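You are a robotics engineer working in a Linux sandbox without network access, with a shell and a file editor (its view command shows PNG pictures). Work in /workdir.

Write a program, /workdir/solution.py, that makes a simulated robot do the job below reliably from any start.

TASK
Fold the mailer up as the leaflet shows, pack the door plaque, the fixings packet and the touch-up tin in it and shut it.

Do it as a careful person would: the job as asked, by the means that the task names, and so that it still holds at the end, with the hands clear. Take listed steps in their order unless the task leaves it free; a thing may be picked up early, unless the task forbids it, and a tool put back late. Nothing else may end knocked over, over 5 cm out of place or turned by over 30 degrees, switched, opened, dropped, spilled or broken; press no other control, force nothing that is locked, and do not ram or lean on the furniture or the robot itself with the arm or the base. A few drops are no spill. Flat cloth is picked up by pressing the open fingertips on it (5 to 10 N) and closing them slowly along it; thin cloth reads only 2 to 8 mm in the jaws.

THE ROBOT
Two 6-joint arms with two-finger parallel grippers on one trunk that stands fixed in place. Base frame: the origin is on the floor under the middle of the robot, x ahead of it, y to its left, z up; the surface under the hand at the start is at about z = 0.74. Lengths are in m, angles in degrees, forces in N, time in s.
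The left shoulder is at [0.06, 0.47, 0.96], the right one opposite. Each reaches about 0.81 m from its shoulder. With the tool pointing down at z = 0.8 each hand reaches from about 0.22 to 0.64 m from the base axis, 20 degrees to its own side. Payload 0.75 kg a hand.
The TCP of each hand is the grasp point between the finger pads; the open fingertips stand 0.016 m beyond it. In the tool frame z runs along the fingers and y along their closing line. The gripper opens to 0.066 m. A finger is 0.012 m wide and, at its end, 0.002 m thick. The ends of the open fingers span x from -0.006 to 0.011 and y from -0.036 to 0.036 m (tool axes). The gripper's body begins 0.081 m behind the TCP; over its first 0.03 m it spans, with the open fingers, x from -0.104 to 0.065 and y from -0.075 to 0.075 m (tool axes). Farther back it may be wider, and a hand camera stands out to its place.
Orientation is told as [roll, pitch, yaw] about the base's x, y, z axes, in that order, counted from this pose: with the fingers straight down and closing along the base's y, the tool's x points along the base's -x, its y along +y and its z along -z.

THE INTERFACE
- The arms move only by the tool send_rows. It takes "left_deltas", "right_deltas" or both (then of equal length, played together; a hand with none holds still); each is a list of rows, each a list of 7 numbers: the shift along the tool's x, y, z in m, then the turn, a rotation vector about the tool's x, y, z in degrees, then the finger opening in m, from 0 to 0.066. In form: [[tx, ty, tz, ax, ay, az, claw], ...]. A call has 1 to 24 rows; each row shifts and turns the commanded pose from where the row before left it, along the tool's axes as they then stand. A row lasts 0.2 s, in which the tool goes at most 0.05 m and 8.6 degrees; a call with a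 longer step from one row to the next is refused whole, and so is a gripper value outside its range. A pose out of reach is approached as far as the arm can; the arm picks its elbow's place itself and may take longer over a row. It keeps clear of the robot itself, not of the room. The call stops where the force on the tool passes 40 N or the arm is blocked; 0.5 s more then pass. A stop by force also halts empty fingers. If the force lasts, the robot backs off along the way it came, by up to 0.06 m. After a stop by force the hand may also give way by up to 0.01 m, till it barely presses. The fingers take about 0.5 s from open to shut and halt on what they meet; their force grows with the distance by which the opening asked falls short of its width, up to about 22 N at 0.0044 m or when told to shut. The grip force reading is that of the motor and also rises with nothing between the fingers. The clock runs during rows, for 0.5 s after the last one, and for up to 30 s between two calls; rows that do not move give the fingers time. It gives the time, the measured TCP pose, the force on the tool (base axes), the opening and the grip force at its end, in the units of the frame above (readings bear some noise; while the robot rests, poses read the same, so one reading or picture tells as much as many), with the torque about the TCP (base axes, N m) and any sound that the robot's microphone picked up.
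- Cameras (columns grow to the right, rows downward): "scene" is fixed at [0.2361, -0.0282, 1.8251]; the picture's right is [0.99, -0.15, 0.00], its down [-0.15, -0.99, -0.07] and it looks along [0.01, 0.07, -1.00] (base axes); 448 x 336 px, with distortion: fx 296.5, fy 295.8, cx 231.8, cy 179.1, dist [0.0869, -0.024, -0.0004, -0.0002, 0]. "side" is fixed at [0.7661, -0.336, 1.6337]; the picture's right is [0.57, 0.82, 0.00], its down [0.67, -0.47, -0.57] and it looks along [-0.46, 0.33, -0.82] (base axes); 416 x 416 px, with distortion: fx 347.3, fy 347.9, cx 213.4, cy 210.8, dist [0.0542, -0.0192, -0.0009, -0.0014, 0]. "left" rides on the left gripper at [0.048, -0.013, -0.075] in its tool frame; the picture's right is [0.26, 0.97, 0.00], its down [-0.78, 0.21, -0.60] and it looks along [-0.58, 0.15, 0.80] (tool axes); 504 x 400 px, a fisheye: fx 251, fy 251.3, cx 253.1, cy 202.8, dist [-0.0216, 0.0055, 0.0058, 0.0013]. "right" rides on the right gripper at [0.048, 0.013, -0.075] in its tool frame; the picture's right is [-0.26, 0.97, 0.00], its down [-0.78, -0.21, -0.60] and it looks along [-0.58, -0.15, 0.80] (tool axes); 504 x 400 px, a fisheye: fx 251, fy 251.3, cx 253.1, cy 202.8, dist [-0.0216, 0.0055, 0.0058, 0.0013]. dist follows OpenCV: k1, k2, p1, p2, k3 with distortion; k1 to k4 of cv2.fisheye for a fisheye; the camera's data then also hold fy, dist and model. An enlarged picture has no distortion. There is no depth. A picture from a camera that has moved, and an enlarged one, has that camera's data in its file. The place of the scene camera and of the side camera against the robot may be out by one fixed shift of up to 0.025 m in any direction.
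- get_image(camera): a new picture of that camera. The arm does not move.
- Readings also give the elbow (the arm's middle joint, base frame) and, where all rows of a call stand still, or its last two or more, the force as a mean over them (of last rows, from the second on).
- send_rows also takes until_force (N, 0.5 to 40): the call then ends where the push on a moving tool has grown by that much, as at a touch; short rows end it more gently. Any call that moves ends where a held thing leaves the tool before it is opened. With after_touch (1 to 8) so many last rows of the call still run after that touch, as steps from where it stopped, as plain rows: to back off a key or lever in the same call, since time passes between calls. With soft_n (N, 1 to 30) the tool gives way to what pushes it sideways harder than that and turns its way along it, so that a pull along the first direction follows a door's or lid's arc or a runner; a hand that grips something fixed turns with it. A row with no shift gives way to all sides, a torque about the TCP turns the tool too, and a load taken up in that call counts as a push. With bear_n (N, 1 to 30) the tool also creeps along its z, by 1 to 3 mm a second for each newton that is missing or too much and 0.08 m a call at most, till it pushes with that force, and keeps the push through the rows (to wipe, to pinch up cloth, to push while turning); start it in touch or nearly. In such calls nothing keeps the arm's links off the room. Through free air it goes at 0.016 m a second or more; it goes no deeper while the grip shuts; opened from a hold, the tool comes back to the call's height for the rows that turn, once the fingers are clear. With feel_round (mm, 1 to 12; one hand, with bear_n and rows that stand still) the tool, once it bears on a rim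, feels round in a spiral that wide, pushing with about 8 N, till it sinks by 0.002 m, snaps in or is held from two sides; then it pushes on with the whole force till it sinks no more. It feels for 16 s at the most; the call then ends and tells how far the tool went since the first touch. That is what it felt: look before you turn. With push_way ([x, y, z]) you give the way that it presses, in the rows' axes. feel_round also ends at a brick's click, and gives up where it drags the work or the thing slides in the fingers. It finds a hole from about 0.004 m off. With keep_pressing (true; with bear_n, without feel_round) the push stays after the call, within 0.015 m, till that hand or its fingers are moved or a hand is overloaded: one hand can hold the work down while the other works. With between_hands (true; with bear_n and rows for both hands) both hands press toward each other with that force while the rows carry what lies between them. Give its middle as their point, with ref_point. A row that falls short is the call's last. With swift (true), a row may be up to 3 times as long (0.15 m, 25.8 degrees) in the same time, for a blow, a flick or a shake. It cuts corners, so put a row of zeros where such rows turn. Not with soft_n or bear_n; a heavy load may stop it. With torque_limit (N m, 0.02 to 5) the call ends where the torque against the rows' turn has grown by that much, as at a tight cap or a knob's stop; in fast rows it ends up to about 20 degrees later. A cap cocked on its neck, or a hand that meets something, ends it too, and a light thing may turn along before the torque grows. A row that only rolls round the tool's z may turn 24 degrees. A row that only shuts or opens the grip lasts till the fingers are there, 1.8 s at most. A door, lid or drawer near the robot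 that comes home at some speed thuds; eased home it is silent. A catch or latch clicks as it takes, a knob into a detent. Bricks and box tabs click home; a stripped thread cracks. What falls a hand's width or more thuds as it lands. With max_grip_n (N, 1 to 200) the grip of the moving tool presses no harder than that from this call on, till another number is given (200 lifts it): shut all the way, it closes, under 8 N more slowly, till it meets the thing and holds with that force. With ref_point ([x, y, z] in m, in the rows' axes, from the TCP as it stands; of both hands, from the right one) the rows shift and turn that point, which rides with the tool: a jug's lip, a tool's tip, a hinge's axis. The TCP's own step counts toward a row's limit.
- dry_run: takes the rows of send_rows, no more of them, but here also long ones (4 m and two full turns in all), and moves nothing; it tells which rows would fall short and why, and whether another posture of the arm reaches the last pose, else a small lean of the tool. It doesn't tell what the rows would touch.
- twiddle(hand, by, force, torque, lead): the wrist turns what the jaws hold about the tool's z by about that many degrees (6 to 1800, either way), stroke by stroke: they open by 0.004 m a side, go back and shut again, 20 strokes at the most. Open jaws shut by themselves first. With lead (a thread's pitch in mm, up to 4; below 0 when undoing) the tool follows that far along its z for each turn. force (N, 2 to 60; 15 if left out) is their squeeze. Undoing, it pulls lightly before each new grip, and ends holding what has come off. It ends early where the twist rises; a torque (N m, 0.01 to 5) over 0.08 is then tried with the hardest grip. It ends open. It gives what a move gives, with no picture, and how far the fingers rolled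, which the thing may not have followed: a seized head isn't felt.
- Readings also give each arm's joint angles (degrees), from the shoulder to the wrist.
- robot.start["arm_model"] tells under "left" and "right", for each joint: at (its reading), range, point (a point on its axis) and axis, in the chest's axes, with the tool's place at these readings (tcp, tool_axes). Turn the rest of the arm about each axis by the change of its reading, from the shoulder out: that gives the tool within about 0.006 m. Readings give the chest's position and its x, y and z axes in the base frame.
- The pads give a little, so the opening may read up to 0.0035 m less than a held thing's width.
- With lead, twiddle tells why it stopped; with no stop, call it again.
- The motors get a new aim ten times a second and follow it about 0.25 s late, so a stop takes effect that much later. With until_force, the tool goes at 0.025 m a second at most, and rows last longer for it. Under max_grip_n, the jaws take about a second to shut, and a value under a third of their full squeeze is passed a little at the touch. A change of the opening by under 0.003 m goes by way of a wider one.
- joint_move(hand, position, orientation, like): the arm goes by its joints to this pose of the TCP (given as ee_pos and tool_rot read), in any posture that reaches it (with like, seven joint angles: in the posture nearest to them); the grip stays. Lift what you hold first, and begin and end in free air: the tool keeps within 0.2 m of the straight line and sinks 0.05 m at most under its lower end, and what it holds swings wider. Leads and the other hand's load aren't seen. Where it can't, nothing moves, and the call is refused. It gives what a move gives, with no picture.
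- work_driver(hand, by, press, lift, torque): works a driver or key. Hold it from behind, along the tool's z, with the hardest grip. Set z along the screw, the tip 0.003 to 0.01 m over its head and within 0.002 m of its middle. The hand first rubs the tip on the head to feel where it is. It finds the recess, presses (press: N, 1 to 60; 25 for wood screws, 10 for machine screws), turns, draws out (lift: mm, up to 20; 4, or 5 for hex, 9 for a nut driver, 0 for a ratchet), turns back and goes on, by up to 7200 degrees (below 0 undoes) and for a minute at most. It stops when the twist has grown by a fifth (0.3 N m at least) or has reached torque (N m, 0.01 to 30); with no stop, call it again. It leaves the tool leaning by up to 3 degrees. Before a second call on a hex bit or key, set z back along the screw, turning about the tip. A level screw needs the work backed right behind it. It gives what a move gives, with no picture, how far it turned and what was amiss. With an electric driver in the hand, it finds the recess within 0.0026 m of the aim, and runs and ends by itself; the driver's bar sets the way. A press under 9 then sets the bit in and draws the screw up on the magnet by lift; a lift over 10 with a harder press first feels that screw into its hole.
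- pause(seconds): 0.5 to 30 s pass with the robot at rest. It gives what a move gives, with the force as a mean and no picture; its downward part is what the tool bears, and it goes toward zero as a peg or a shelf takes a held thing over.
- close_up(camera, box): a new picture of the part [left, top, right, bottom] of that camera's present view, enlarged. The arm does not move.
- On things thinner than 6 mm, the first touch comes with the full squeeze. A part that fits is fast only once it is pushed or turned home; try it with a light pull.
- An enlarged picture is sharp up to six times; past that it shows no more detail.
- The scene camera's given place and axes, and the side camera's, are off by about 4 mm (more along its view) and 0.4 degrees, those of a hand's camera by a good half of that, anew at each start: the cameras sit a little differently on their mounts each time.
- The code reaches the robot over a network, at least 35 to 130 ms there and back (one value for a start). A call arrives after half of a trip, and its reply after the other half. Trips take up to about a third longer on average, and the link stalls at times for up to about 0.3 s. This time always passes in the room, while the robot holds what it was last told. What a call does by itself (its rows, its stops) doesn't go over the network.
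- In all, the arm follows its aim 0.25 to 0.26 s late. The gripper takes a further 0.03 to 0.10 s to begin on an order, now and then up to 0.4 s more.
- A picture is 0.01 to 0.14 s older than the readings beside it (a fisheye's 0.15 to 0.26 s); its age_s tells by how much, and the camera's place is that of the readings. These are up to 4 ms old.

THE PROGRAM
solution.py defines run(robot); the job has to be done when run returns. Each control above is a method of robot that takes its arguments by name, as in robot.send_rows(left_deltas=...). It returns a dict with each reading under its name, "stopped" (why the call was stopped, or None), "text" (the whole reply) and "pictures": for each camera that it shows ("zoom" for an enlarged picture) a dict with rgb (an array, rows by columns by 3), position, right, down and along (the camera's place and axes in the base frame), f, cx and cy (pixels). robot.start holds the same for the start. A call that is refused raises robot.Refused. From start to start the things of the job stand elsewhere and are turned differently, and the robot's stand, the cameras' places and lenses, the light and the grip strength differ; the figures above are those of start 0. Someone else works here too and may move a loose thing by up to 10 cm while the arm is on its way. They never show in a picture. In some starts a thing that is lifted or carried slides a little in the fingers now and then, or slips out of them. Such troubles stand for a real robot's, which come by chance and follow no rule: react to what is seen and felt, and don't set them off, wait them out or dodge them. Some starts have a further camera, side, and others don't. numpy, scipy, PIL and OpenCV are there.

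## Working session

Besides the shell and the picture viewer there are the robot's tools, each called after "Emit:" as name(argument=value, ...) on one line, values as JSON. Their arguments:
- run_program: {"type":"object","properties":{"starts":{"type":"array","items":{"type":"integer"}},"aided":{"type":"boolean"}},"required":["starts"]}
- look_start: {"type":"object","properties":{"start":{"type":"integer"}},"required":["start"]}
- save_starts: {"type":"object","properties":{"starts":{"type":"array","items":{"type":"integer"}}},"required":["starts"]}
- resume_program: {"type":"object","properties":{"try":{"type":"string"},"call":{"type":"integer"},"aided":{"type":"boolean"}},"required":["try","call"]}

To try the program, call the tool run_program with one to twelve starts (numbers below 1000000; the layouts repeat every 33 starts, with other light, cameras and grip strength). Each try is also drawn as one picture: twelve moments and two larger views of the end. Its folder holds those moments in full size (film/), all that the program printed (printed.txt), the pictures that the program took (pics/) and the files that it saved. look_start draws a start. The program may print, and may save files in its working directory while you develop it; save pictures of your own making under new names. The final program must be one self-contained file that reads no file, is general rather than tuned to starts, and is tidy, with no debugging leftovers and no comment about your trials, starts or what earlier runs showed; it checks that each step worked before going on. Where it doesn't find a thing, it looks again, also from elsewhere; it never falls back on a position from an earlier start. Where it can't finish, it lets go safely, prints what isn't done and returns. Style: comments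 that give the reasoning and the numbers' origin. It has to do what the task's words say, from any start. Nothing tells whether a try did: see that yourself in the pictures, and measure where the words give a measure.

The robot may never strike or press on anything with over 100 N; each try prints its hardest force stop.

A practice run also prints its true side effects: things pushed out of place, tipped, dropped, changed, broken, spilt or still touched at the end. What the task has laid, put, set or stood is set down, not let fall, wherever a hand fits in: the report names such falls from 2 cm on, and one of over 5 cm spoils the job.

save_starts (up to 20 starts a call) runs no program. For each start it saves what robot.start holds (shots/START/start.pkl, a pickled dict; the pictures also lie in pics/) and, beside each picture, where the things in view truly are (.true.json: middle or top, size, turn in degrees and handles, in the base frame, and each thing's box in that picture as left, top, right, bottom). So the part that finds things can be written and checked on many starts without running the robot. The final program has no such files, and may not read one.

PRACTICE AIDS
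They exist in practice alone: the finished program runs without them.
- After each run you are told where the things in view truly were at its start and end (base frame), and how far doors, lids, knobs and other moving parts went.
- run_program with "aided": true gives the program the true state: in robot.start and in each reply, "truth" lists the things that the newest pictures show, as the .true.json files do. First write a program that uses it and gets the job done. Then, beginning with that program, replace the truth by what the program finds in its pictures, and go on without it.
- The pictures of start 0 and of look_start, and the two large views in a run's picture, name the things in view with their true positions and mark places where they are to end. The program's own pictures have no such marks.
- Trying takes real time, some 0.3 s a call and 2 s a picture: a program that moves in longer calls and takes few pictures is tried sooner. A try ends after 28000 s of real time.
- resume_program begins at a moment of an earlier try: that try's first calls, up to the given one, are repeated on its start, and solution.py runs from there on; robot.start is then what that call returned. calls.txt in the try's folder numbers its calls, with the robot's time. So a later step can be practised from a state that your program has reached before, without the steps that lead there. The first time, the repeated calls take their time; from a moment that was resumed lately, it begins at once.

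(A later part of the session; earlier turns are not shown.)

```bash
cd /workdir; sed -n 1,420p src/p5_job.py
```

```text
# ----------------------------------------------------------------------------------- the job

class Job:
    # Where the mailer is worked on (x, y, yaw in degrees). The flat blank must stay short of the leaflet
    # (x > 0.6) and the hands that come from the front must stay off the robot's stand (x < 0.2).
    FLAT_SPOT, WALL_SPOT, RIGHT_SPOT = (0.30, -0.025, -110), (0.403, 0.01, -97), (0.385, 0, -85)
    LID_SPOT, PACK_SPOT = (0.365, 0, -90), (0.372, 0, -90)
    # What the card and the low parts of the hands sweep there (x from, to, y from, to), and spots outside of it.
    WORK_AREAS = ((0.1, 0.62, -0.30, 0.27), (0.32, 0.44, -0.385, 0), (0.40, 0.52, 0, 0.385))
    ASIDE = {"left": np.array([(0.30, 0.36)]),
             "right": np.array([(0.50, -0.36), (0.39, -0.44), (0.27, -0.38), (0.52, -0.46), (0.28, -0.47)])}

    def __init__(self, robot):
        self.robot, self.body = robot, Body(robot)
        self.arm = self.body.arm
        self.fixed = {name: (cam, np.zeros(6)) for name, cam in robot.start["pictures"].items() if name not in HANDS}
        self.place, self.angle = Place(0.33, 0, -np.pi / 2), {}
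        self.locked = {}        # angle and doubt of the hinges that the folded walls hold
        self.items, self.white, self.carrying = {}, {}, None

    # ---- moving, in the mailer's frame unless another place is given

    def move(self, ways, at=None, **options):
        self.body.move({h: [(at or self.place).world(w) for w in ws] for h, ws in ways.items()}, **options)

    def travel(self, ways, at=None, **options):
        self.body.travel({h: [(at or self.place).world(w) for w in ws] for h, ws in ways.items()}, **options)

    def held_at(self, hand):
        return self.place.own(self.arm[hand].goal)

    def towards(self, spot, w, step):
        """The waypoints that carry a hand's pose w along as the mailer goes to a spot."""
        goal = Place(*spot[:2], np.radians(spot[2]))
        ways = [p.world(w) for p in self.place.path(goal, step)]
        self.place = goal
        return [goal.own(w) for w in ways]

    def back_out(self, hand):
        """Open the fingers a little and draw them back the way they point."""
        arm = self.arm[hand]
        w = arm.goal._replace(grip=arm.opening + 0.012, push=np.zeros(3))
        self.body.move({hand: [w, None, None, w._replace(p=w.p - 0.05 * w.R[:, 2] + 0.02 * EZ)]})

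    @contextmanager
    def guarded(self, hand):
        """If the hand is blocked in these moves, it backs out while the other holds on. The next look judges the rest."""
        other = HANDS[hand == "left"]
        try:
            holding = self.arm[other].goal
            yield
        except Blocked:
            self.back_out(hand)
            self.body.move({other: [holding]})

    def stand_back(self):
        """Both hands high and to the sides, where they hide nothing from the cameras above."""
        self.body.travel({h: [Way(np.array([0.27, -0.36 * s, 1.03]), turn(EZ, 35 * s) @ R_DOWN, MAX_OPEN)] for h, s in SIDE.items()})

    # ---- looking

    def hand_picture(self, hand):
        """A picture with the camera's data in the tool's frame. It is up to 0.26 s old, so the hand must have rested."""
        if self.body.just_moved:
            time.sleep(0.3)
            self.body.just_moved = False
        return self.arm[hand].mounted(self.robot.get_image(camera=hand)["pictures"][hand])

    def picture(self, name, around=None):
        """A picture with its camera's true data; a fixed camera zooms in on the points `around`."""
        if name in HANDS:
            return self.arm[name].camera(self.hand_picture(name))
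        self.body.just_moved = False
        cam, correction = self.fixed[name]
        if around is None:
            return nudged(self.robot.get_image(camera=name)["pictures"][name], correction)
        size = np.array(cam["rgb"].shape[1::-1])
        uv = project(nudged(cam, correction), around)
        half = size / 2 * np.clip(np.max(np.ptp(uv, axis=0) / size), 1 / 5, 1)
        middle = np.clip((uv.min(0) + uv.max(0)) / 2, half, size - half)
        box = [int(v) for v in (*(middle - half), *(middle + half))]
        return nudged(self.robot.close_up(camera=name, box=box)["pictures"]["zoom"], correction)

    def surroundings(self, margin):
        points = self.place.point(np.vstack(outlines(folded(self.angle))))
        return np.vstack([points + margin * d for d in (EX, -EX, EY, -EY)])

    def view(self, name, around=None, white=None):
        doubt = (0.004, 0.0012) if name in HANDS else (0.0003, 0.0005)      # what calibration leaves, in rad and m
        return View(self.picture(name, around), self.place, self.angle, doubt, white)

    def suppose(self, changed):
        """Take these angles and the locked ones for the next fit; gives their doubts."""
        known = {**self.locked, **changed}
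        self.angle = dict(self.angle, **{k: angle for k, (angle, _) in known.items()})
        return {k: doubt for k, (_, doubt) in known.items()}

    def look(self, changed=None, loose=0.005, sought=None):
        """Measure the mailer. `changed` gives the expected angle and its doubt for each hinge that has moved."""
        doubts = self.suppose(changed or {})
        views = [self.view(name, self.surroundings(0.03)) for name in ("scene", *HANDS)]
        self.place, self.angle, *_ = track(views, self.place, self.angle, doubts, loose, sought)

    def bent_to(self, changed):
        """Look, and give the angle of the first of these hinges, wherever it may stand."""
        hinge = next(iter(changed))
        self.look(changed, sought=hinge)
        return self.angle[hinge]

    def look_widely(self, reach=0.12, degrees=28):
        """Find the mailer where nothing holds it: someone may have moved it."""
        for _ in range(2):
            view, doubts = self.view("scene", self.surroundings(reach)), self.suppose({})
            fit = track([view], search(view, self.place, self.angle, reach, degrees), self.angle, doubts, 0.005)
            if fit.share > (0.2 if self.angle else 0.5):        # edges inside the folded mailer are faint
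                self.place = fit.place
                return
            self.stand_back()
        raise Trouble("the mailer is not to be seen")

    def follow_mailer(self):
        """While no hand holds the folded mailer, make sure that it is still where it was."""
        before = self.place
        self.look_widely()
        if self.place.near(before, 0.006, 3):
            self.place = before         # all three cameras measured that, which is finer
        else:
            self.look()

    def expect(self, changed, low, high):
        angle = self.bent_to(changed)
        if not low <= angle <= high:
            raise Trouble(f"the {next(iter(changed))} crease stands at {angle:.0f} degrees, not {low} to {high}")

    # ---- calibration

    def survey(self):
        """Find the blank, and use it as the target that tells where the hands and the cameras truly are."""
        self.stand_back()
        self.look_widely(0.19, 44)
        for _ in range(3):
            first = self.place
            if self.calibrate():
                return
            self.place = first
            self.stand_back()
            self.look_widely()
        raise Trouble("the hands' cameras could not be calibrated on the blank")

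    def calibrate(self):
        before = {name: self.view(name, self.surroundings(0.04)) for name in self.fixed}
        first = blank = self.place
        sightings, pictures = {h: [] for h in HANDS}, {h: [] for h in HANDS}
        # X, Y, z, lean, its azimuth and the hand's turn: postures like those of the work, all well above the items.
        for X, Y, z, lean, azimuth, yaw in ((150, 40, 170, 0, 0, 0), (150, 110, 120, 15, 0, -35), (190, 60, 90, 35, 0, -85),
                                            (130, -10, 130, 25, -40, -60), (120, 150, 110, 20, 60, 10), (130, 60, 80, 15, 0, 30)):
            self.move({h: [way((s * X, Y, z), leaning(lean, azimuth)[0] * [s, 1, 1], (-cos(yaw), s * sin(yaw), 0), 66)]
                       for h, s in SIDE.items()}, at=Place(0.30, 0.2 * first.origin[1], -np.pi / 2), free=True)
            for h, arm in self.arm.items():
                mounted = self.hand_picture(h)
                pictures[h].append(mounted["rgb"])
                view, about = View(arm.camera(mounted), blank, {}, (0.07, 0.015)), arm.pose.p
                found = locate_camera(view, blank, about)
                if found:
                    self.white.setdefault(h, view.white)        # for pictures that show no card
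                    cam = carried(nudged(view.cam, found[0], about), blank.R.T, -blank.R.T @ blank.origin)
                    sightings[h].append(Sighting(arm.q, mounted, cam, blank.local(about) / 1000, weights(4 * found[1], 0.002, 0.0005)))
        self.look_widely()
        if not self.place.near(first, 0.004, 1.5) or min(map(len, sightings.values())) < 4:
            return False
        mounts = {}
        for h, arm in self.arm.items():     # the dark fingers stand out in the brightest of all the pictures
            x, H = locate_mount(dict(sightings[h][0].mounted, rgb=np.max(pictures[h], 0)), arm.opening)
            mounts[h] = (x, weights(6 * H, 0.0005, 0.0003))
        self.place = fit_arms(self.arm, sightings, mounts, blank)
        for name, view in before.items():
            view.doubt = np.repeat([0.005, 0.015], 3)
            found = locate_camera(view, self.place, view.cam["position"])
            if found:
                self.fixed[name] = (self.fixed[name][0], found[0])
            elif name == "scene":
                return False
        return True

    # ---- the things to pack

    def spot_item(self, item, view, middle=(0.44, 0), reach=(0.28, 0.56), foot=0.0):
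        mailer = [self.place.point(p) for p in outlines(folded(self.angle))]
        return find_item(view, item, middle, reach, mailer, foot) or (None, 0)

    def find_items(self, items):
        """Look for items all over the table, from one lookout after the other till each is plain to see."""
        best = {item: (None, 0) for item in items}
        for lookout in (None, (0.24, 0.16), (0.40, 0.28)):
            if lookout is None:
                self.stand_back()
            else:
                self.body.travel({h: [Way(np.array([lookout[0], -s * lookout[1], 1.05]), R_DOWN)] for h, s in SIDE.items()})
            for name in ("scene", *HANDS[::-1]):
                unsure = [item for item in items if best[item][1] < 0.55]
                if unsure:
                    view = self.view(name, white=self.white.get(name))
                    for item in unsure:
                        best[item] = max(best[item], self.spot_item(item, view), key=lambda f: f[1])
            if min(score for _, score in best.values()) > 0.5:
                break
        for item, (at, _) in best.items():
            if at is None:
                raise Trouble(f"the {item.name} is not to be seen")
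            self.items[item] = at

    def awkwardness(self, hand, w):
        """How badly a pose near the table suits the arm and its surroundings; 0 is easy, from 10 on unfit."""
        arm = self.arm[hand]
        q = arm.posture(w.p, w.R)
        if not arm.allows(q, 0.12) or not arm.allows(arm.solve(w.p + 0.07 * EZ, w.R, q), 0.05):
            return np.inf
        x, y, z = (w.p + GRIPPER @ w.R.T).T
        stand = np.maximum(x - 0.21, z - 0.85).min()
        leaflet = (x - 0.3 * (z - TABLE))[y > -0.25].max(initial=0) - 0.59
        elbow, wrist, roll = np.degrees(q[[2, 4, 5]])
        return (max(0, -stand) * 1000 + max(0, leaflet) * 300 + max(0, 55 - elbow) / 4 + max(0, 20 - wrist) / 2
                + max(0, abs(roll) - 120) / 15 + abs(roll) / 200)

    def choose_grasp(self, item, at, stances):
        """The easiest turn of the item's frame and (lean, cant) of the hand, with its awkwardness."""
        turns = np.radians(np.arange(0, 360, 180 if item.length > item.width else 20))
        options = [(Place(*at.xyr[:2], at.yaw + t), stance) for t in turns for stance in stances]
        costs = [self.awkwardness(item.hand, p.world(grasp(*stance, 0, 66))) + abs(stance[0]) / 40 + abs(stance[1]) / 4 for p, stance in options]
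        return (*options[int(np.argmin(costs))], min(costs))

    def holds(self, item):
        return abs(1000 * self.arm[item.hand].opening - item.width + 1.5) < 4.5

    def pick(self, item, stances):
        """Take an item and lift it 30 mm. Gives the stance, or None if none of them reaches it."""
        hand, wide = item.hand, min(item.width + 22, 66)
        for _ in range(6):
            at, stance, cost = self.choose_grasp(item, self.items[item], stances)
            if cost > 10:
                return None
            self.body.travel({hand: [self.raised(hand, TABLE + 0.12), at.world(grasp(*stance, 60, wide))]})
            seen, score = self.spot_item(item, self.view(hand, white=self.white[hand]), at.xyr[:2], (0.13, 0.13))
            if seen is None:
                self.find_items([item])
                continue
            self.items[item] = seen
            twist = (seen.yaw - at.yaw + np.pi / 2) % np.pi - np.pi / 2 if item.length > item.width else 0
            seen = Place(*seen.xyr[:2], at.yaw + twist)
            if not seen.near(at, 0.02, 15) or score < 0.42:
                continue
            with self.guarded(hand):
                self.move({hand: [grasp(*stance, 24, wide)]}, at=seen, free=True)
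                self.body.settle(hand)
                self.move({hand: [grasp(*stance, 0, wide), None]}, at=seen, step=0.008)
                if self.body.error(hand)[2] < 0.006:        # else a finger stands on the item
                    self.move({hand: [grasp(*stance, 0, 0), None, None, None, grasp(*stance, 30, 0)]}, at=seen, step=0.015)
                    if self.holds(item):
                        self.carrying = (item, stance, seen)
                        return stance
                    self.move({hand: [grasp(*stance, 4, 0), grasp(*stance, 4, wide), None]}, at=seen)
            self.move({hand: [grasp(*stance, 60, wide)]}, at=seen)
        raise Trouble(f"the {item.name} could not be picked up")

    def raised(self, hand, z):
        goal = self.arm[hand].goal
        return Way(np.r_[goal.p[:2], max(goal.p[2], z)], goal.R)

    def set_down(self, item, stance, at, foot, rise):
        """Lower the held item till it stands `foot` mm above the table, let go and rise."""
        loose = item.width + 7
        with suppress(Blocked):     # it stands sooner if it has slid in the fingers
            self.move({item.hand: [grasp(*stance, foot + 8, 0), grasp(*stance, foot, 0), None]}, at=at, step=0.012)
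        self.carrying = None
        opened = at.own(self.arm[item.hand].goal)._replace(grip=loose / 1000)
        self.move({item.hand: [opened, None, None, None, grasp(*stance, foot + rise, loose)]}, at=at, step=0.02)

    def in_the_way(self, item):
        """Does the item lie where the blank, or a hand's body close to the table, will pass?"""
        outline = self.items[item].point(item_outline(item))
        goal = Place(*self.FLAT_SPOT[:2], np.radians(self.FLAT_SPOT[2]))
        blank = np.vstack([p.points for p in PANELS.values()])
        swept = np.vstack([p.point(blank) for p in self.place.path(goal, 0.02)])
        x, y, _ = outline.T
        return (np.linalg.norm(outline[:, None] - swept, axis=2).min() < 0.02
                or any(np.any((x0 < x) & (x < x1) & (y0 < y) & (y < y1)) for x0, x1, y0, y1 in self.WORK_AREAS))

    def set_aside(self, item):
        """Put an item on a free spot beside the work, turned so that it is easy to pack from there."""
        others = [p.origin[:2] for other, p in self.items.items() if other != item]
        spots = [spot for spot in self.ASIDE[item.hand] if all(np.linalg.norm(spot - p) > 0.095 for p in others)]
        for _ in range(3):
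            stance = self.pick(item, [(lean, cant) for lean in (0, -12, 12, -22, 22, -32) for cant in (0, -8, 8)])
            if stance is None:
                self.find_items([item])
                continue
            options = [Place(*spot, yaw) for spot in spots[:2] for yaw in np.radians(np.arange(0, 360, 30))]
            at = min(options, key=lambda p: self.awkwardness(item.hand, p.world(grasp(*stance, 0, 66)))
                     + self.choose_grasp(item._replace(length=item.length + 1), p, [(item.lean, 0)])[2])
            self.travel({item.hand: [grasp(*stance, 30, 0)]}, at=at, straight=True)
            if self.holds(item):
                self.set_down(item, stance, at, 0, 70)
                self.items[item] = at
                return
            self.find_items([item])
        raise Trouble(f"the {item.name} could not be set aside")

    def clear_table(self):
        self.find_items(ITEMS)
        moved = [self.set_aside(item) for item in ITEMS if self.in_the_way(item)]
        if moved:
            self.body.travel({h: [self.raised(h, TABLE + 0.15)] for h in HANDS})
        self.body.travel({h: [self.place.world(drag_tip(h, 0, 130))] for h in HANDS})

    def pack(self, item):
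        hand, s, foot = item.hand, SIDE[item.hand], item.berth[2]

        def berth():
            return Place(*self.place.point(item.berth)[:2], self.place.yaw + np.radians(item.berth_turn))

        def beside(X, Y, z, grip=0):
            return shifted(self.place.own(berth().world(grasp(*stance, z, grip))), s * X, Y, 0)

        for _ in range(5):
            stance = self.pick(item, [(item.lean, 0)])
            if stance is None:
                self.set_aside(item)
                continue
            # It is carried low, and only lifted over the 68 mm wall at the last moment, well in front of the wing.
            self.travel({hand: [beside(230, -25, 30)]}, straight=True)
            self.follow_mailer()
            if self.holds(item):
                self.move({hand: [beside(185, -25, 82), beside(30, -25, 82), beside(0, 0, 76)]}, free=True)
                self.body.settle(hand)
            if self.holds(item):
                self.set_down(item, stance, berth(), foot, 76 - foot)
                self.move({hand: [beside(20, -25, 90, item.width + 7), beside(200, -25, 100, 66)]})
                del self.items[item]
                self.look()
                return
            self.move({hand: [beside(230, -25, 100, 66)]})
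            self.find_items([item])
            if np.all(np.abs(self.place.local(self.items[item].origin)[:2]) < (80, 48)):        # it slipped into the mailer
                del self.items[item]
                return
        raise Trouble(f"the {item.name} keeps slipping out of the fingers")

    def pack_items(self):
        for item in ITEMS:
            self.pack(item)

    # ---- the flat blank and its back wall

    def drag_blank(self):
        """Slide the blank to its spot under two fingertips; they grip better than the table does."""
        goal = Place(*self.FLAT_SPOT[:2], np.radians(self.FLAT_SPOT[2]))
        for _ in range(6):
            if self.place.near(goal, 0.01, 3):
                return
            start = self.place
            end = Place(*(goal.xyr + np.clip((goal.xyr - start.xyr) * [0.07, 0.07, 0.2], -0.1, 0.1)))       # the blank trails a little
            Y = {h: np.clip(40 * (start.origin[0] < 0.34) - 110 * s * np.tan((start.yaw + end.yaw + np.pi) / 2), -38, 40)
                 for h, s in SIDE.items()}
            self.move({h: [drag_tip(h, Y[h], 70), drag_tip(h, Y[h], 25)] for h in HANDS}, free=True)
            self.look_widely()
            if not self.place.near(start, 0.008, 4):
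                continue
            self.move({h: [drag_tip(h, Y[h], 12), drag_tip(h, Y[h], 3), drag_tip(h, Y[h], 3, 5.5)] for h in HANDS}, step=0.005)
            with suppress(Blocked):     # late in a wide turn an arm can come too near the robot's body
                self.body.move({h: [p.world(drag_tip(h, Y[h], 3, 5.5)) for p in start.path(end, 0.006)] + [None] for h in HANDS})
            self.place = goal
            self.body.move({h: [self.raised(h, self.arm[h].goal.p[2] + z) for z in (0, 0.009, 0.057)] for h in HANDS}, step=0.015)
            self.look_widely()
        raise Trouble("the blank does not slide to its spot")

    def pry_wing(self):
        """No finger fits under flat card. Lift the light right wing by friction on its edge, till its crease keeps a gap."""
        self.move({"left": [lid_tip(60), lid_tip(30)], "right": [wing_end(0, 9, z=60), wing_end(0, 9, z=30)]}, free=True)
        self.look()
        self.move({"left": [lid_tip(14)], "right": [wing_end(0, 9, z=12)]}, free=True)
        self.body.settle(*HANDS)
        self.move({"left": [lid_tip(6), lid_tip(6, 14), None]}, step=0.003)
        for _ in range(5):
            self.move({"right": [wing_end(0, 9, z=4), wing_end(0, 8, z=0), wing_end(0, 8, up=-3, z=0), None]}, step=0.004)
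            self.move({"right": [wing_end(0, -2, 9, -3, z=0), None]}, step=0.004)
            self.move({"right": [wing_end(a, -2, 9, a / 14) for a in (0, 7, 14, 21, 27)]})
            self.move({"right": [wing_end(a, -2, a / 4, a / 28) for a in (21, 15)] + [wing_end(12, 12)]})
            if self.bent_to({"right wing": (9, 5)}) > 6:
                return
        raise Trouble("the wing does not come off the table")

    def lift_back(self):
        """Slip a finger under the wing and lift the lid and the back wall, far enough for the hand to fork the wall."""
        def under(a, most=0):
            return wing_edge(a, -deep, 38, depth=-3, up=moment(0.4, a, most) / 145)

        self.move({"left": [lid_tip(6), lid_tip(30), floor_tip(30), floor_tip(12)],
                   "right": [wing_end(12, 14, z=35), wing_edge(0, 14, 25, z=30), wing_edge(0, 12, 35, z=20)]}, free=True)
        self.body.settle("left")
        self.move({"left": [floor_tip(6), floor_tip(6, 14), None]}, step=0.003)
        for deep in (9, 11, 13, 15):        # the finger is steep, so the edge holds on it only while it presses
            self.move({"right": [wing_edge(0, 14, 35, z=20), wing_edge(0, 12, 35, z=10)]}, free=True)
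            self.body.settle("right")
            self.move({"right": [wing_edge(0, 9, 35, z=1), wing_edge(0, 9, 35, -3, z=1), None, wing_edge(0, -deep, 35, -2, z=1), None]}, step=0.006)
            self.move({"right": [under(a) for a in range(4, 71, 4)] + [None] * 10})
            self.move({"right": [under(a, 70) for a in range(66, 33, -4)] + [wing_edge(33, 25, 38, depth=-8), wing_edge(36, 50, 34)]})
            if self.bent_to({"back": (23, 7), "lid": (2, 5), "right wing": (10, 5)}) > 16:
                return
            self.move({"right": [wing_edge(18, 35, 35)]})
        raise Trouble("the back wall does not come off the table")

    def pinch_back(self):
        rest = self.angle["back"]
        self.travel({"right": [way((190, 140, 130), leaning(20, 30)[0], -EX, 36), back_fork(rest, 165, 95, 30)]})
        self.move({"right": [back_fork(rest, 125, 80, -6), back_fork(rest, 112, 76, -9)]}, free=True)
        self.body.settle("right")
        self.move({"right": [back_fork(rest, 76, 57, -9), None]}, step=0.008)
        self.move({"right": [back_fork(a, load=1) for a in np.linspace(rest, 62, 11)[1:]]
```

```bash
cd /workdir; sed -n 420,772p src/p5_job.py
```

```text
        self.move({"right": [back_fork(a, load=1) for a in np.linspace(rest, 62, 11)[1:]]
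                   + [back_fork(62, grip=g, load=1) for g in (30, 24, 18, 12, 6)]
                   + [shut(back_fork(62, grip=3, load=1)), None, None, back_pinch(58)]})
        self.expect({"back": (57, 4), "lid": (-5, 9), "right wing": (4, 7)}, 44, 72)
        if self.arm["right"].opening < 0.001:
            raise Trouble("the fingers missed the back wall")

    # ---- the front wall

    def carry_forward(self):
        """With the lid up the mailer fits farther out, where a hand has room in front of it."""
        self.move({"left": [floor_tip(6), floor_tip(50), way((-30, 0, 90), *leaning(29, 186, 35))]})
        self.move({"right": self.towards(self.WALL_SPOT, shifted(back_pinch(58), 0, 0, 3), 0.012) + [back_pinch(61, 3), None]})
        self.look({"back": (61, 4)}, loose=0.008)

    def crease_front(self):
        """Pin the front wall and tip the floor up against it, so that the wall then stands off the table."""
        def tipped(pitch):
            return back_pinch(np.interp(pitch, [0, 25, 60], [61, 66, 96]), pitch=pitch)

        self.move({"left": [front_tip(60), front_tip(30), front_tip(14)]}, free=True)
        self.move({"left": [front_tip(7), front_tip(7, 14), None]}, step=0.003)
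        self.move({"right": [pushing(tipped(a), np.array([0, -sin(a), cos(a)]) * moment(WALL, a) / 130) for a in range(4, 61, 4)] + [None] * 8})
        self.move({"left": [front_tip(7), front_tip(30), way((-70, -100, 100), *leaning(29, 186, 35))],
                   "right": [back_pinch(90, pitch=54)]}, step=0.015)
        self.move({"right": [tipped(a) for a in range(50, -1, -5)] + [back_pinch(62, 4), back_pinch(62, 8), None]})
        self.expect({"front": (30, 8), "back": (62, 4)}, 18, 50)

    def raise_front(self):
        """Bend the front wall to 151 degrees so that it rests upright, and raise the back wall meanwhile."""
        def raised(a):
            return pushing(back_pinch(a), 0.6 * back_fork(a, load=1).push - 10 * EZ)

        rest = self.angle["front"]
        behind = front_finger(rest)
        self.move({"left": [shifted(behind, 0, -10, 60), shifted(behind, 0, -10, 0)]}, free=True)
        self.body.settle("left")
        held = self.arm["right"].pose.p
        self.move({"left": [front_finger(a) for a in np.linspace(rest, 134, 18)]})
        # The push slides the mailer some millimetres, and the holding hand with it.
        slid = Place(*self.place.point((self.arm["right"].pose.p - held) @ self.place.R * 1000 * EY)[:2], self.place.yaw)
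        for a in (142, 147, 151):       # the ears meet the flat side walls here and give way only slowly
            with suppress(Blocked):
                self.move({"left": [front_finger(a)] + [None] * 7}, at=slid)
        self.body.pause(3)
        self.move({"left": [front_finger(a, 153) for a in (146, 138, 130)]}, at=slid)
        self.move({"right": [raised(a) for a in np.linspace(68, 92, 6)] + [back_pinch(92, 14)] + [None] * 5})
        self.move({"left": [front_finger(a, 153) for a in np.linspace(122, 92, 5)]})
        self.leave_front(88)
        self.expect({"front": (86, 4), "back": (88, 5), "left front ear": (-13, 4), "right front ear": (-13, 4)}, 65, 100)
        if self.angle["back"] < 84:     # the mailer slid away under the push
            self.move({"right": [back_pinch(92, 14), None]})
            self.look({"back": (87, 4)})
        self.angle["front"] = 85.5      # edge on, the wall is measured less finely than its crease follows from the bend

    def leave_front(self, front):
        free = front_finger(front, 153, gap=9)
        self.move({"left": [free, shifted(free, -20, 0, 50)]})
        self.travel({"left": [OVER_CORNER, ear_flap("left", "front", 86).at(100, 50, -10, 40)]})

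    def straighten_front(self):
        """Folding the ear bends its wall outward. Below 83 degrees the ear then stands too high for the tabs to click."""
        for _ in range(4):
            rest = self.angle["front"]
            if rest > 84.5:
                return
            free = front_finger(min(rest, 82), 153, gap=9)
            self.travel({"left": [OVER_CORNER, shifted(free, -20, 0, 50)]})
            with self.guarded("left"):
                self.move({"left": [shifted(free, 0, 0, 25), free]}, free=True)
                self.move({"left": [front_finger(a, 153) for a in (88, 94, 99)] + [None] * 10})     # till the ear meets the floor
            self.leave_front(84)
            self.look({"front": (85.5, 4), "left front ear": (self.angle["left front ear"], 3)})

    # ---- ears and side walls

    def fold_ear(self, hand, wall, via=None):
        """Bend an ear to 156 degrees, so that it rests square to its wall."""
        name, most = f"{hand} {wall} ear", 156
        for again in range(4):
            if again:
                self.put_back(hand)
            # The front ears met the floor when their wall was bent over, and stand up to 20 degrees outward.
            flap, start = ear_flap(hand, wall, self.angle[wall]), -18 if wall == "front" else 0
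            behind = 49 * sin(start) - 18
            if via is not None:
                self.travel({hand: via + [flap.at(100, 50, -10, 40)]})
            with self.guarded(hand):
                self.move({hand: [flap.at(95, 40, -10, 40), flap.at(70, 15, behind - 2, 40), flap.at(40, flap.climb(start), behind, 40)]})
                self.body.settle(hand)
                self.move({hand: [flap.bent(a) for a in (*np.linspace(start - 5, 40, 10), 50, 60, 70, 80, 88)]})
                if flap.free_wall:      # far from the holding hand, this push turns the mailer by some degrees
                    self.look({name: (86, 6)})
                self.move({hand: [flap.bent(a) for a in (*range(96, 127, 6), 134, 142, 150, most)] + [None] * 2})
                self.body.pause(2)
                self.move({hand: [flap.bent(a, 0) for a in (150, 138, 126, 114, 102, 90)] + [flap.at(35, 15, 39, 50)]})
            self.move({hand: [flap.at(80, 45, 20, 50)]})
            if self.bent_to({name: (88, 8), **({wall: (82, 4)} if flap.free_wall else {})}) > 82:
                return
            via, most = None, most + 3 * (self.angle[name] > 72)
        raise Trouble(f"the {name} does not stay folded in")

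    def put_back(self, hand):
        """After a stroke of this hand has failed, the other takes the mailer back to where that stroke has room."""
        if hand == "right":
            return self.slide(self.RIGHT_SPOT)
        x, y, yaw = self.WALL_SPOT
        self.move({"right": [back_pinch(84, 2)]})
        self.move({"right": self.towards((x - 0.012, y, yaw), back_pinch(84, 2), 0.008) + [back_pinch(92, 14), None]})
        self.look({"back": (88, 4)}, loose=0.008)

    def hook_side(self, hand, lift, lower, Y):
        """The other hand lifts the mailer, a finger goes under the side wall, and the mailer is set down again."""
        def finger(X, z, lean=46):
            return side_finger(hand, X, z, lean, 0, Y)

        other = HANDS[hand == "left"]
        self.move({other: lift, hand: [finger(230, 110, 40), finger(245, 50, 44), finger(243, 8), None]}, free=True)
        self.move({hand: [finger(220, 5), None]}, step=0.008)
        self.move({other: lower, hand: [finger(218, 7), side_push(hand, 14, 8, 46, 0, Y), None, None]})
        self.expect({f"{hand} outer": (11, 5), f"{hand} top": (6, 3), f"{hand} inner": (6, 3)}, 5, 30)

    def roll_side(self, hand, Y):
        """Raise the outer wall and roll the inner wall over the ears, all in one sweep of one finger."""
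        rise = zip((22, 30, 38, 46, 54, 62, 69, 75, 81, 86, 90), (10, 14, 18, 24, 30, 38, 46, 55, 65, 76, 90),
                   (46, 46, 46, 46, 46, 46, 45, 42, 38, 32, 28), (0, 0, 0, 0, 10, 25, 40, 50, 52, 52, 50),
                   (*np.linspace(Y, -27, 8), -25, -24, -22), (0, 0, 0, 0, 0, 1, 3, 6, 9, 13, 15))
        over = [side_roll(hand, *a) for a in ((105, 35, 22), (120, 37, 16), (135, 39, 10))]
        down = [side_roll(hand, *a) for a in ((147, 39, 6), (158, 38, 3), (168, 36, 0))]
        self.move({hand: [side_push(hand, *a) for a in rise] + over + [None]})
        self.move({hand: down + [side_pinch(hand, 14, z=34, Y=-15, forward=19), None]})
        self.look({f"{hand} outer": (90, 3), f"{hand} top": (72, 8), f"{hand} inner": (108, 8)})

    def click_side(self, hand):
        """Pinch the rolled wall and rock it under 20 N till its tabs click into the floor's slots."""
        def pinch(grip, down=0, **options):
            return side_pinch(hand, grip, down, **{"Y": 2, "forward": 24, **options})

        clicks = self.body.clicks
        for rocked in range(20):
            if rocked % 4 == 0:     # the fingers slip down the wall as they rock, so they take it anew
                self.move({hand: ([pinch(0, 4), pinch(14), None] if rocked else [pinch(22, z=32, Y=-10), pinch(22), pinch(14)])
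                           + [pinch(0), None, None, pinch(0, 10)]})
                self.look()
            if self.body.clicks == clicks:
                with suppress(Blocked):
                    self.move({hand: [pinch(0, 20, lean=7), pinch(0, 20, lean=-7), None]})
            if self.body.clicks > clicks:
                break
        else:
            raise Trouble(f"the {hand} wall's tabs do not click")
        self.move({hand: [pinch(0, 4), pinch(20), None]})
        self.locked.update({"front": (84.5, 1), f"{hand} outer": (90, 0.7), f"{hand} top": (83, 3), f"{hand} inner": (98, 3),
                            f"{hand} back ear": (90, 0.5), f"{hand} front ear": (90, 0.5)})
        self.look()

    def left_side(self):
        self.fold_ear("left", "front")
        self.straighten_front()
        self.fold_ear("left", "back")
        self.hook_side("left", [back_pinch(88, 3), back_pinch(76, pitch=7), back_pinch(70, pitch=24), None],
                       [back_pinch(76, pitch=8), back_pinch(86, 3), back_pinch(92, 16), None], 20)
        self.roll_side("left", 20)

    def hand_over(self):
        """The finished left wall becomes the handle, and the right hand lets the back wall go."""
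        self.click_side("left")
        self.move({"left": [side_pinch("left", 16), side_pinch("left", 0), None, None, side_pinch("left", 0, 12)]})
        self.move({"right": [back_pinch(90, 2), back_fork(88, depth=-8, grip=16), back_fork(86, depth=-14, grip=30),
                             back_fork(86, 160, 112, -14, 30)]})
        self.look({"back": (86, 3)})
        self.slide(self.RIGHT_SPOT)

    def slide(self, spot):
        """The left hand slides the mailer by its wall."""
        held = self.held_at("left")
        self.move({"left": [pushing(held, -EZ)]})
        self.move({"left": self.towards(spot, pushing(held, (0, 0, 0)), 0.008) + [pushing(held, -12 * EZ), None]})
        self.look(loose=0.008)

    def right_side(self):
        self.fold_ear("right", "back", via=[])
        self.fold_ear("right", "front", via=[way((200, 0, 150), *leaning(30, 10, 90), 40)])
        held = self.held_at("left")

        def tipped(degrees, down):
            return pushing(swung(held, -EY, degrees, -95 * EX), -down * EZ)

        self.hook_side("right", [tipped(0, 4), tipped(8, 2), tipped(14, 2), None], [tipped(7, 2), tipped(0, 4), tipped(0, 10), None], -28)
        self.roll_side("right", -28)
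        self.click_side("right")
        self.move({"right": [side_pinch("right", 30, z=100, Y=-30, forward=24)]})

    # ---- the lid's flaps

    def crease_tuck(self):
        """Twist the tuck to about 100 degrees, and pull the lid back meanwhile to make room for packing.

        It must rest at about 45 degrees: only its spring against the front wall holds the lid shut.
        """
        self.slide(self.LID_SPOT)
        lid = self.angle["lid"]
        self.travel({"right": [tuck_fork(lid, 0, 50, off=90)]})
        self.move({"right": [tuck_fork(lid, 0, 50), tuck_fork(lid, 0, 18), tuck_fork(lid, 0, lead=25), None]}, free=True)
        self.move({"right": [tuck_fork(lid + (-48 - lid) * t, 99 * t, lead=42, load=4 * t) for t in np.linspace(0.1, 1, 10)] + [None] * 12})
        self.move({"right": [tuck_fork(-35, 81, lead=36, load=2), tuck_fork(-22, 62, lead=20), tuck_fork(-22, 57, 30, 10),
                             tuck_fork(-22, 57, 50), tuck_fork(-22, 57, 50, off=80)]})
        self.locked["back"] = (83.2, 0.8)       # it was pulled back as far as its ears let it go
        self.expect({"tuck": (46, 7), "lid": (-20, 6)}, 30, 68)

    def fold_wing(self, hand):
        """Bend a wing to 166 degrees, so that it rests square to the lid and passes inside the wall."""
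        def flap(ahead):        # the lid gives way to the push
            return wing_flap(hand, self.angle["lid"] + ahead)

        s = SIDE[hand]
        self.travel({hand: [way((200 * s, 20, 150), *leaning(55, 90 - 85 * s), 40), flap(0).at(100, 10, -18, 40)]})
        for _ in range(4):
            with self.guarded(hand):
                self.move({hand: [flap(0).at(85, 5, -18, 40), flap(0).at(45, 0, -18, 40)]}, free=True)
                self.move({hand: [flap(np.interp(a, [0, 40, 100], [2, 8, 3])).bent(a, 0.5)
                                  for a in (*np.linspace(10, 120, 13), 130, 140, 150, 166)] + [None] * 10})
                self.move({hand: [flap(3).bent(a, 0) for a in (150, 135, 120, 105, 90)] + [flap(3).at(35, 10, 42, 50)]})
            self.move({hand: [flap(3).at(90, 15, 25, 50)]})
            if self.bent_to({f"{hand} wing": (93, 6), "lid": (self.angle["lid"] + 1, 4)}) > 84:
                return
        raise Trouble(f"the {hand} wing does not stay folded in")

    def right_wing(self):
        self.fold_wing("right")
        self.slide(self.PACK_SPOT)
        held = pushing(self.held_at("left"), (0, 0, 0))
        opened = held._replace(grip=0.025)
        self.move({"left": [held, opened, None, shifted(opened, 0, -35, 70), shifted(opened, -100, -35, 90)]})

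    def left_wing(self):
        self.travel({"right": [way((190, -30, 150), *leaning(25, -10, 45)), shifted(inside_tip(100), 40, -45, 0)]})
        self.follow_mailer()
        self.move({"right": [shifted(inside_tip(90), 0, -30, 0), inside_tip(40), inside_tip(16)]}, free=True)
        self.move({"right": [inside_tip(6), inside_tip(6, 15), None]}, step=0.003)
        self.look()
        self.fold_wing("left")
        self.move({"right": [inside_tip(8), inside_tip(40), shifted(inside_tip(95), 0, -30, 0), shifted(inside_tip(110), 170, -45, 0)]})
        self.look()

    # ---- shutting

    def look_at_lid(self, *guesses):
        """Fit the mailer from each guess of (lid, tuck) and keep the best: white on white, a wrong one may fit in part."""
        self.travel({h: [watching(h)] for h in HANDS})
        views = [self.view(name, self.surroundings(0.07), self.white.get(name)) for name in ("scene", *HANDS)]
        fits = []
        for lid, tuck in guesses:
            doubts = self.suppose({"lid": (lid, 6), "tuck": (tuck, 4)})
            fits.append(track(views, search(views[0], self.place, self.angle, 0.05, 8), self.angle, doubts, 0.006))
        self.place, self.angle, *_ = max(fits, key=lambda fit: fit.score)

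    def bring_lid_forward(self):
        """Sweep the lid to 60 degrees, so that it rests at about 30. The mailer would slide or tip if it were not held."""
        lid, tuck = self.angle["lid"], self.angle["tuck"]
        first = over_lid(lid - 5, 108)
        self.travel({"left": [shifted(first, -120, 0, 80), shifted(first, -35, 0, 75)], "right": [shifted(on_wall(100), 40, 0, 0), on_wall(90)]})
        with self.guarded("left"):
            self.move({"left": [shifted(first, 0, 0, 12)], "right": [on_wall(81)]}, free=True)
            self.body.settle(*HANDS)
            self.move({"left": [first], "right": [on_wall(71), on_wall(71, 12), None]}, step=0.004)
            self.move({"left": [over_lid(a, np.interp(a, [10, 60], [100, 104])) for a in np.linspace(lid + 2, 60, 18)] + [None] * 8})
            self.move({"left": [over_lid(a, radius) for a, radius in ((46, 106), (34, 114), (24, 130), (24, 175))]})
        self.move({"left": [shifted(over_lid(24, 170), -170, 0, 0)], "right": [on_wall(72), on_wall(88), shifted(on_wall(100), 50, 0, 0)]})
        self.look_at_lid((30, tuck + 2), (8, tuck + 2), (-15, tuck))

    def tuck_in(self):
        """Curl the tuck under one fingertip till it slips in behind the front wall, then press the lid down."""
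        lid, tuck = self.angle["lid"], self.angle["tuck"]

        def pressed(least, *pose, **options):       # a lid that rests farther forward is never pushed back
            return on_tuck(max(least, lid + 6), *pose, **options)

        def hand(tip, pitch, push=(0, 0, 0)):
            return closing_hand((24, *tip), pitch, 30, push)

        above = on_tuck(lid, tuck, 4, 44, 0, gap=20)
        self.travel({"left": [shifted(above, -130, 0, 45), above], "right": [backstop(30, 130), backstop(30, 70)]})
        with self.guarded("left"):
            self.move({"left": [on_tuck(lid, tuck, 4, 44, 0, gap=7)], "right": [backstop(22)]}, free=True)
            self.body.settle(*HANDS)
            # From about 45 degrees on the push turns backward, so the other hand then backs the mailer.
            self.move({"left": [on_tuck(lid + 2, tuck + 4, 4, 44, 0.5), pressed(30, tuck + 9, 4, 41),
                                pressed(36, max(61, tuck + 11), 8, 36), pressed(45, max(68, tuck + 14), 14, 32), None],
                       "right": [None, backstop(12), backstop(3), backstop(0)]})
            extra = np.zeros(3)
            for pair in (((49, 76, 18), (52, 84, 22)), ((55, 91, 25), (58, 97, 28)), ((62, 99, 30), (65, 99, 31)), ((68, 99, 32), (71, 98, 33))):
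                self.move({"left": [pressed(*a, 30, 0.8, extra=extra) for a in pair] + [None]})
                if self.body.error("left")[2] > 0.011:
                    raise Blocked("the finger has slipped off the tuck, and the hand rests on the lid")
                extra = extra - 400 * self.body.error("left") @ self.place.R       # 0.4 N for each mm that the hand is off
            force = self.held_at("left").push
            # The hand pitches back, so that its far finger takes the lid over as the near one leaves the tuck.
            self.move({"left": [hand((-51, 69), 26, force), hand((-51, 70), 20, 0.7 * force - 3 * EZ), hand((-53, 73), 13, (0, 1, -7)), None]})
            self.move({"left": [hand((-56, 76), 5, -9 * EZ), hand((-60, 79), -3, -11 * EZ), hand((-64, 82), -12, -14 * EZ), None, None],
                       "right": [backstop(2), backstop(10)]})
            self.body.pause(3)
            self.move({"left": [hand((-64, z), -12) for z in (84, 100)]})
        self.move({"left": [hand((-64, 200), -12), shifted(hand((-64, 200), -12), -150, 0, 0)], "right": [backstop(22, 60), backstop(30, 140)]})
        self.look_at_lid((98, 80), (55, 48), (32, 54))

    def shut_lid(self):
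        self.look_at_lid((self.angle["lid"], self.angle["tuck"]))
        for _ in range(6):
            if self.angle["lid"] < 20:
                self.bring_lid_forward()
            else:
                self.tuck_in()
            if self.angle["lid"] > 88:
                return
        raise Trouble("the lid does not stay shut")

    def give_up(self):
        """Put back what is carried, and take both hands out of the mailer the way their fingers point."""
        for arm in self.arm.values():
            arm.resync()
        if self.carrying and self.holds(self.carrying[0]):
            item, stance, at = self.carrying
            self.body.travel({item.hand: [at.world(grasp(*stance, 90, 0))]}, straight=True)
            self.set_down(item, stance, at, 0, 70)
        for hand in HANDS:
            self.back_out(hand)
        self.stand_back()


STEPS = (("finding the blank", "survey"),
         ("making room", "clear_table drag_blank"),
         ("raising the front and back walls", "pry_wing lift_back pinch_back carry_forward crease_front raise_front"),
         ("folding the ears and side walls", "left_side hand_over right_side"),
         ("folding the lid's flaps", "crease_tuck right_wing left_wing"),
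         ("packing", "pack_items"),
         ("shutting the lid", "shut_lid stand_back"))


def run(robot):
    job = Job(robot)
    for i, (_, steps) in enumerate(STEPS):
        try:
            for step in steps.split():
                getattr(job, step)()
        except (Trouble, robot.Refused) as why:
            print(f"Stopped because {why}. Not done: {'; '.join(what for what, _ in STEPS[i:])}.")
            try:
                job.give_up()
            except (Trouble, robot.Refused) as why:
                print(f"The hands could not be drawn clear: {why}.")
            return
    print("The mailer is folded, packed and shut.")
```

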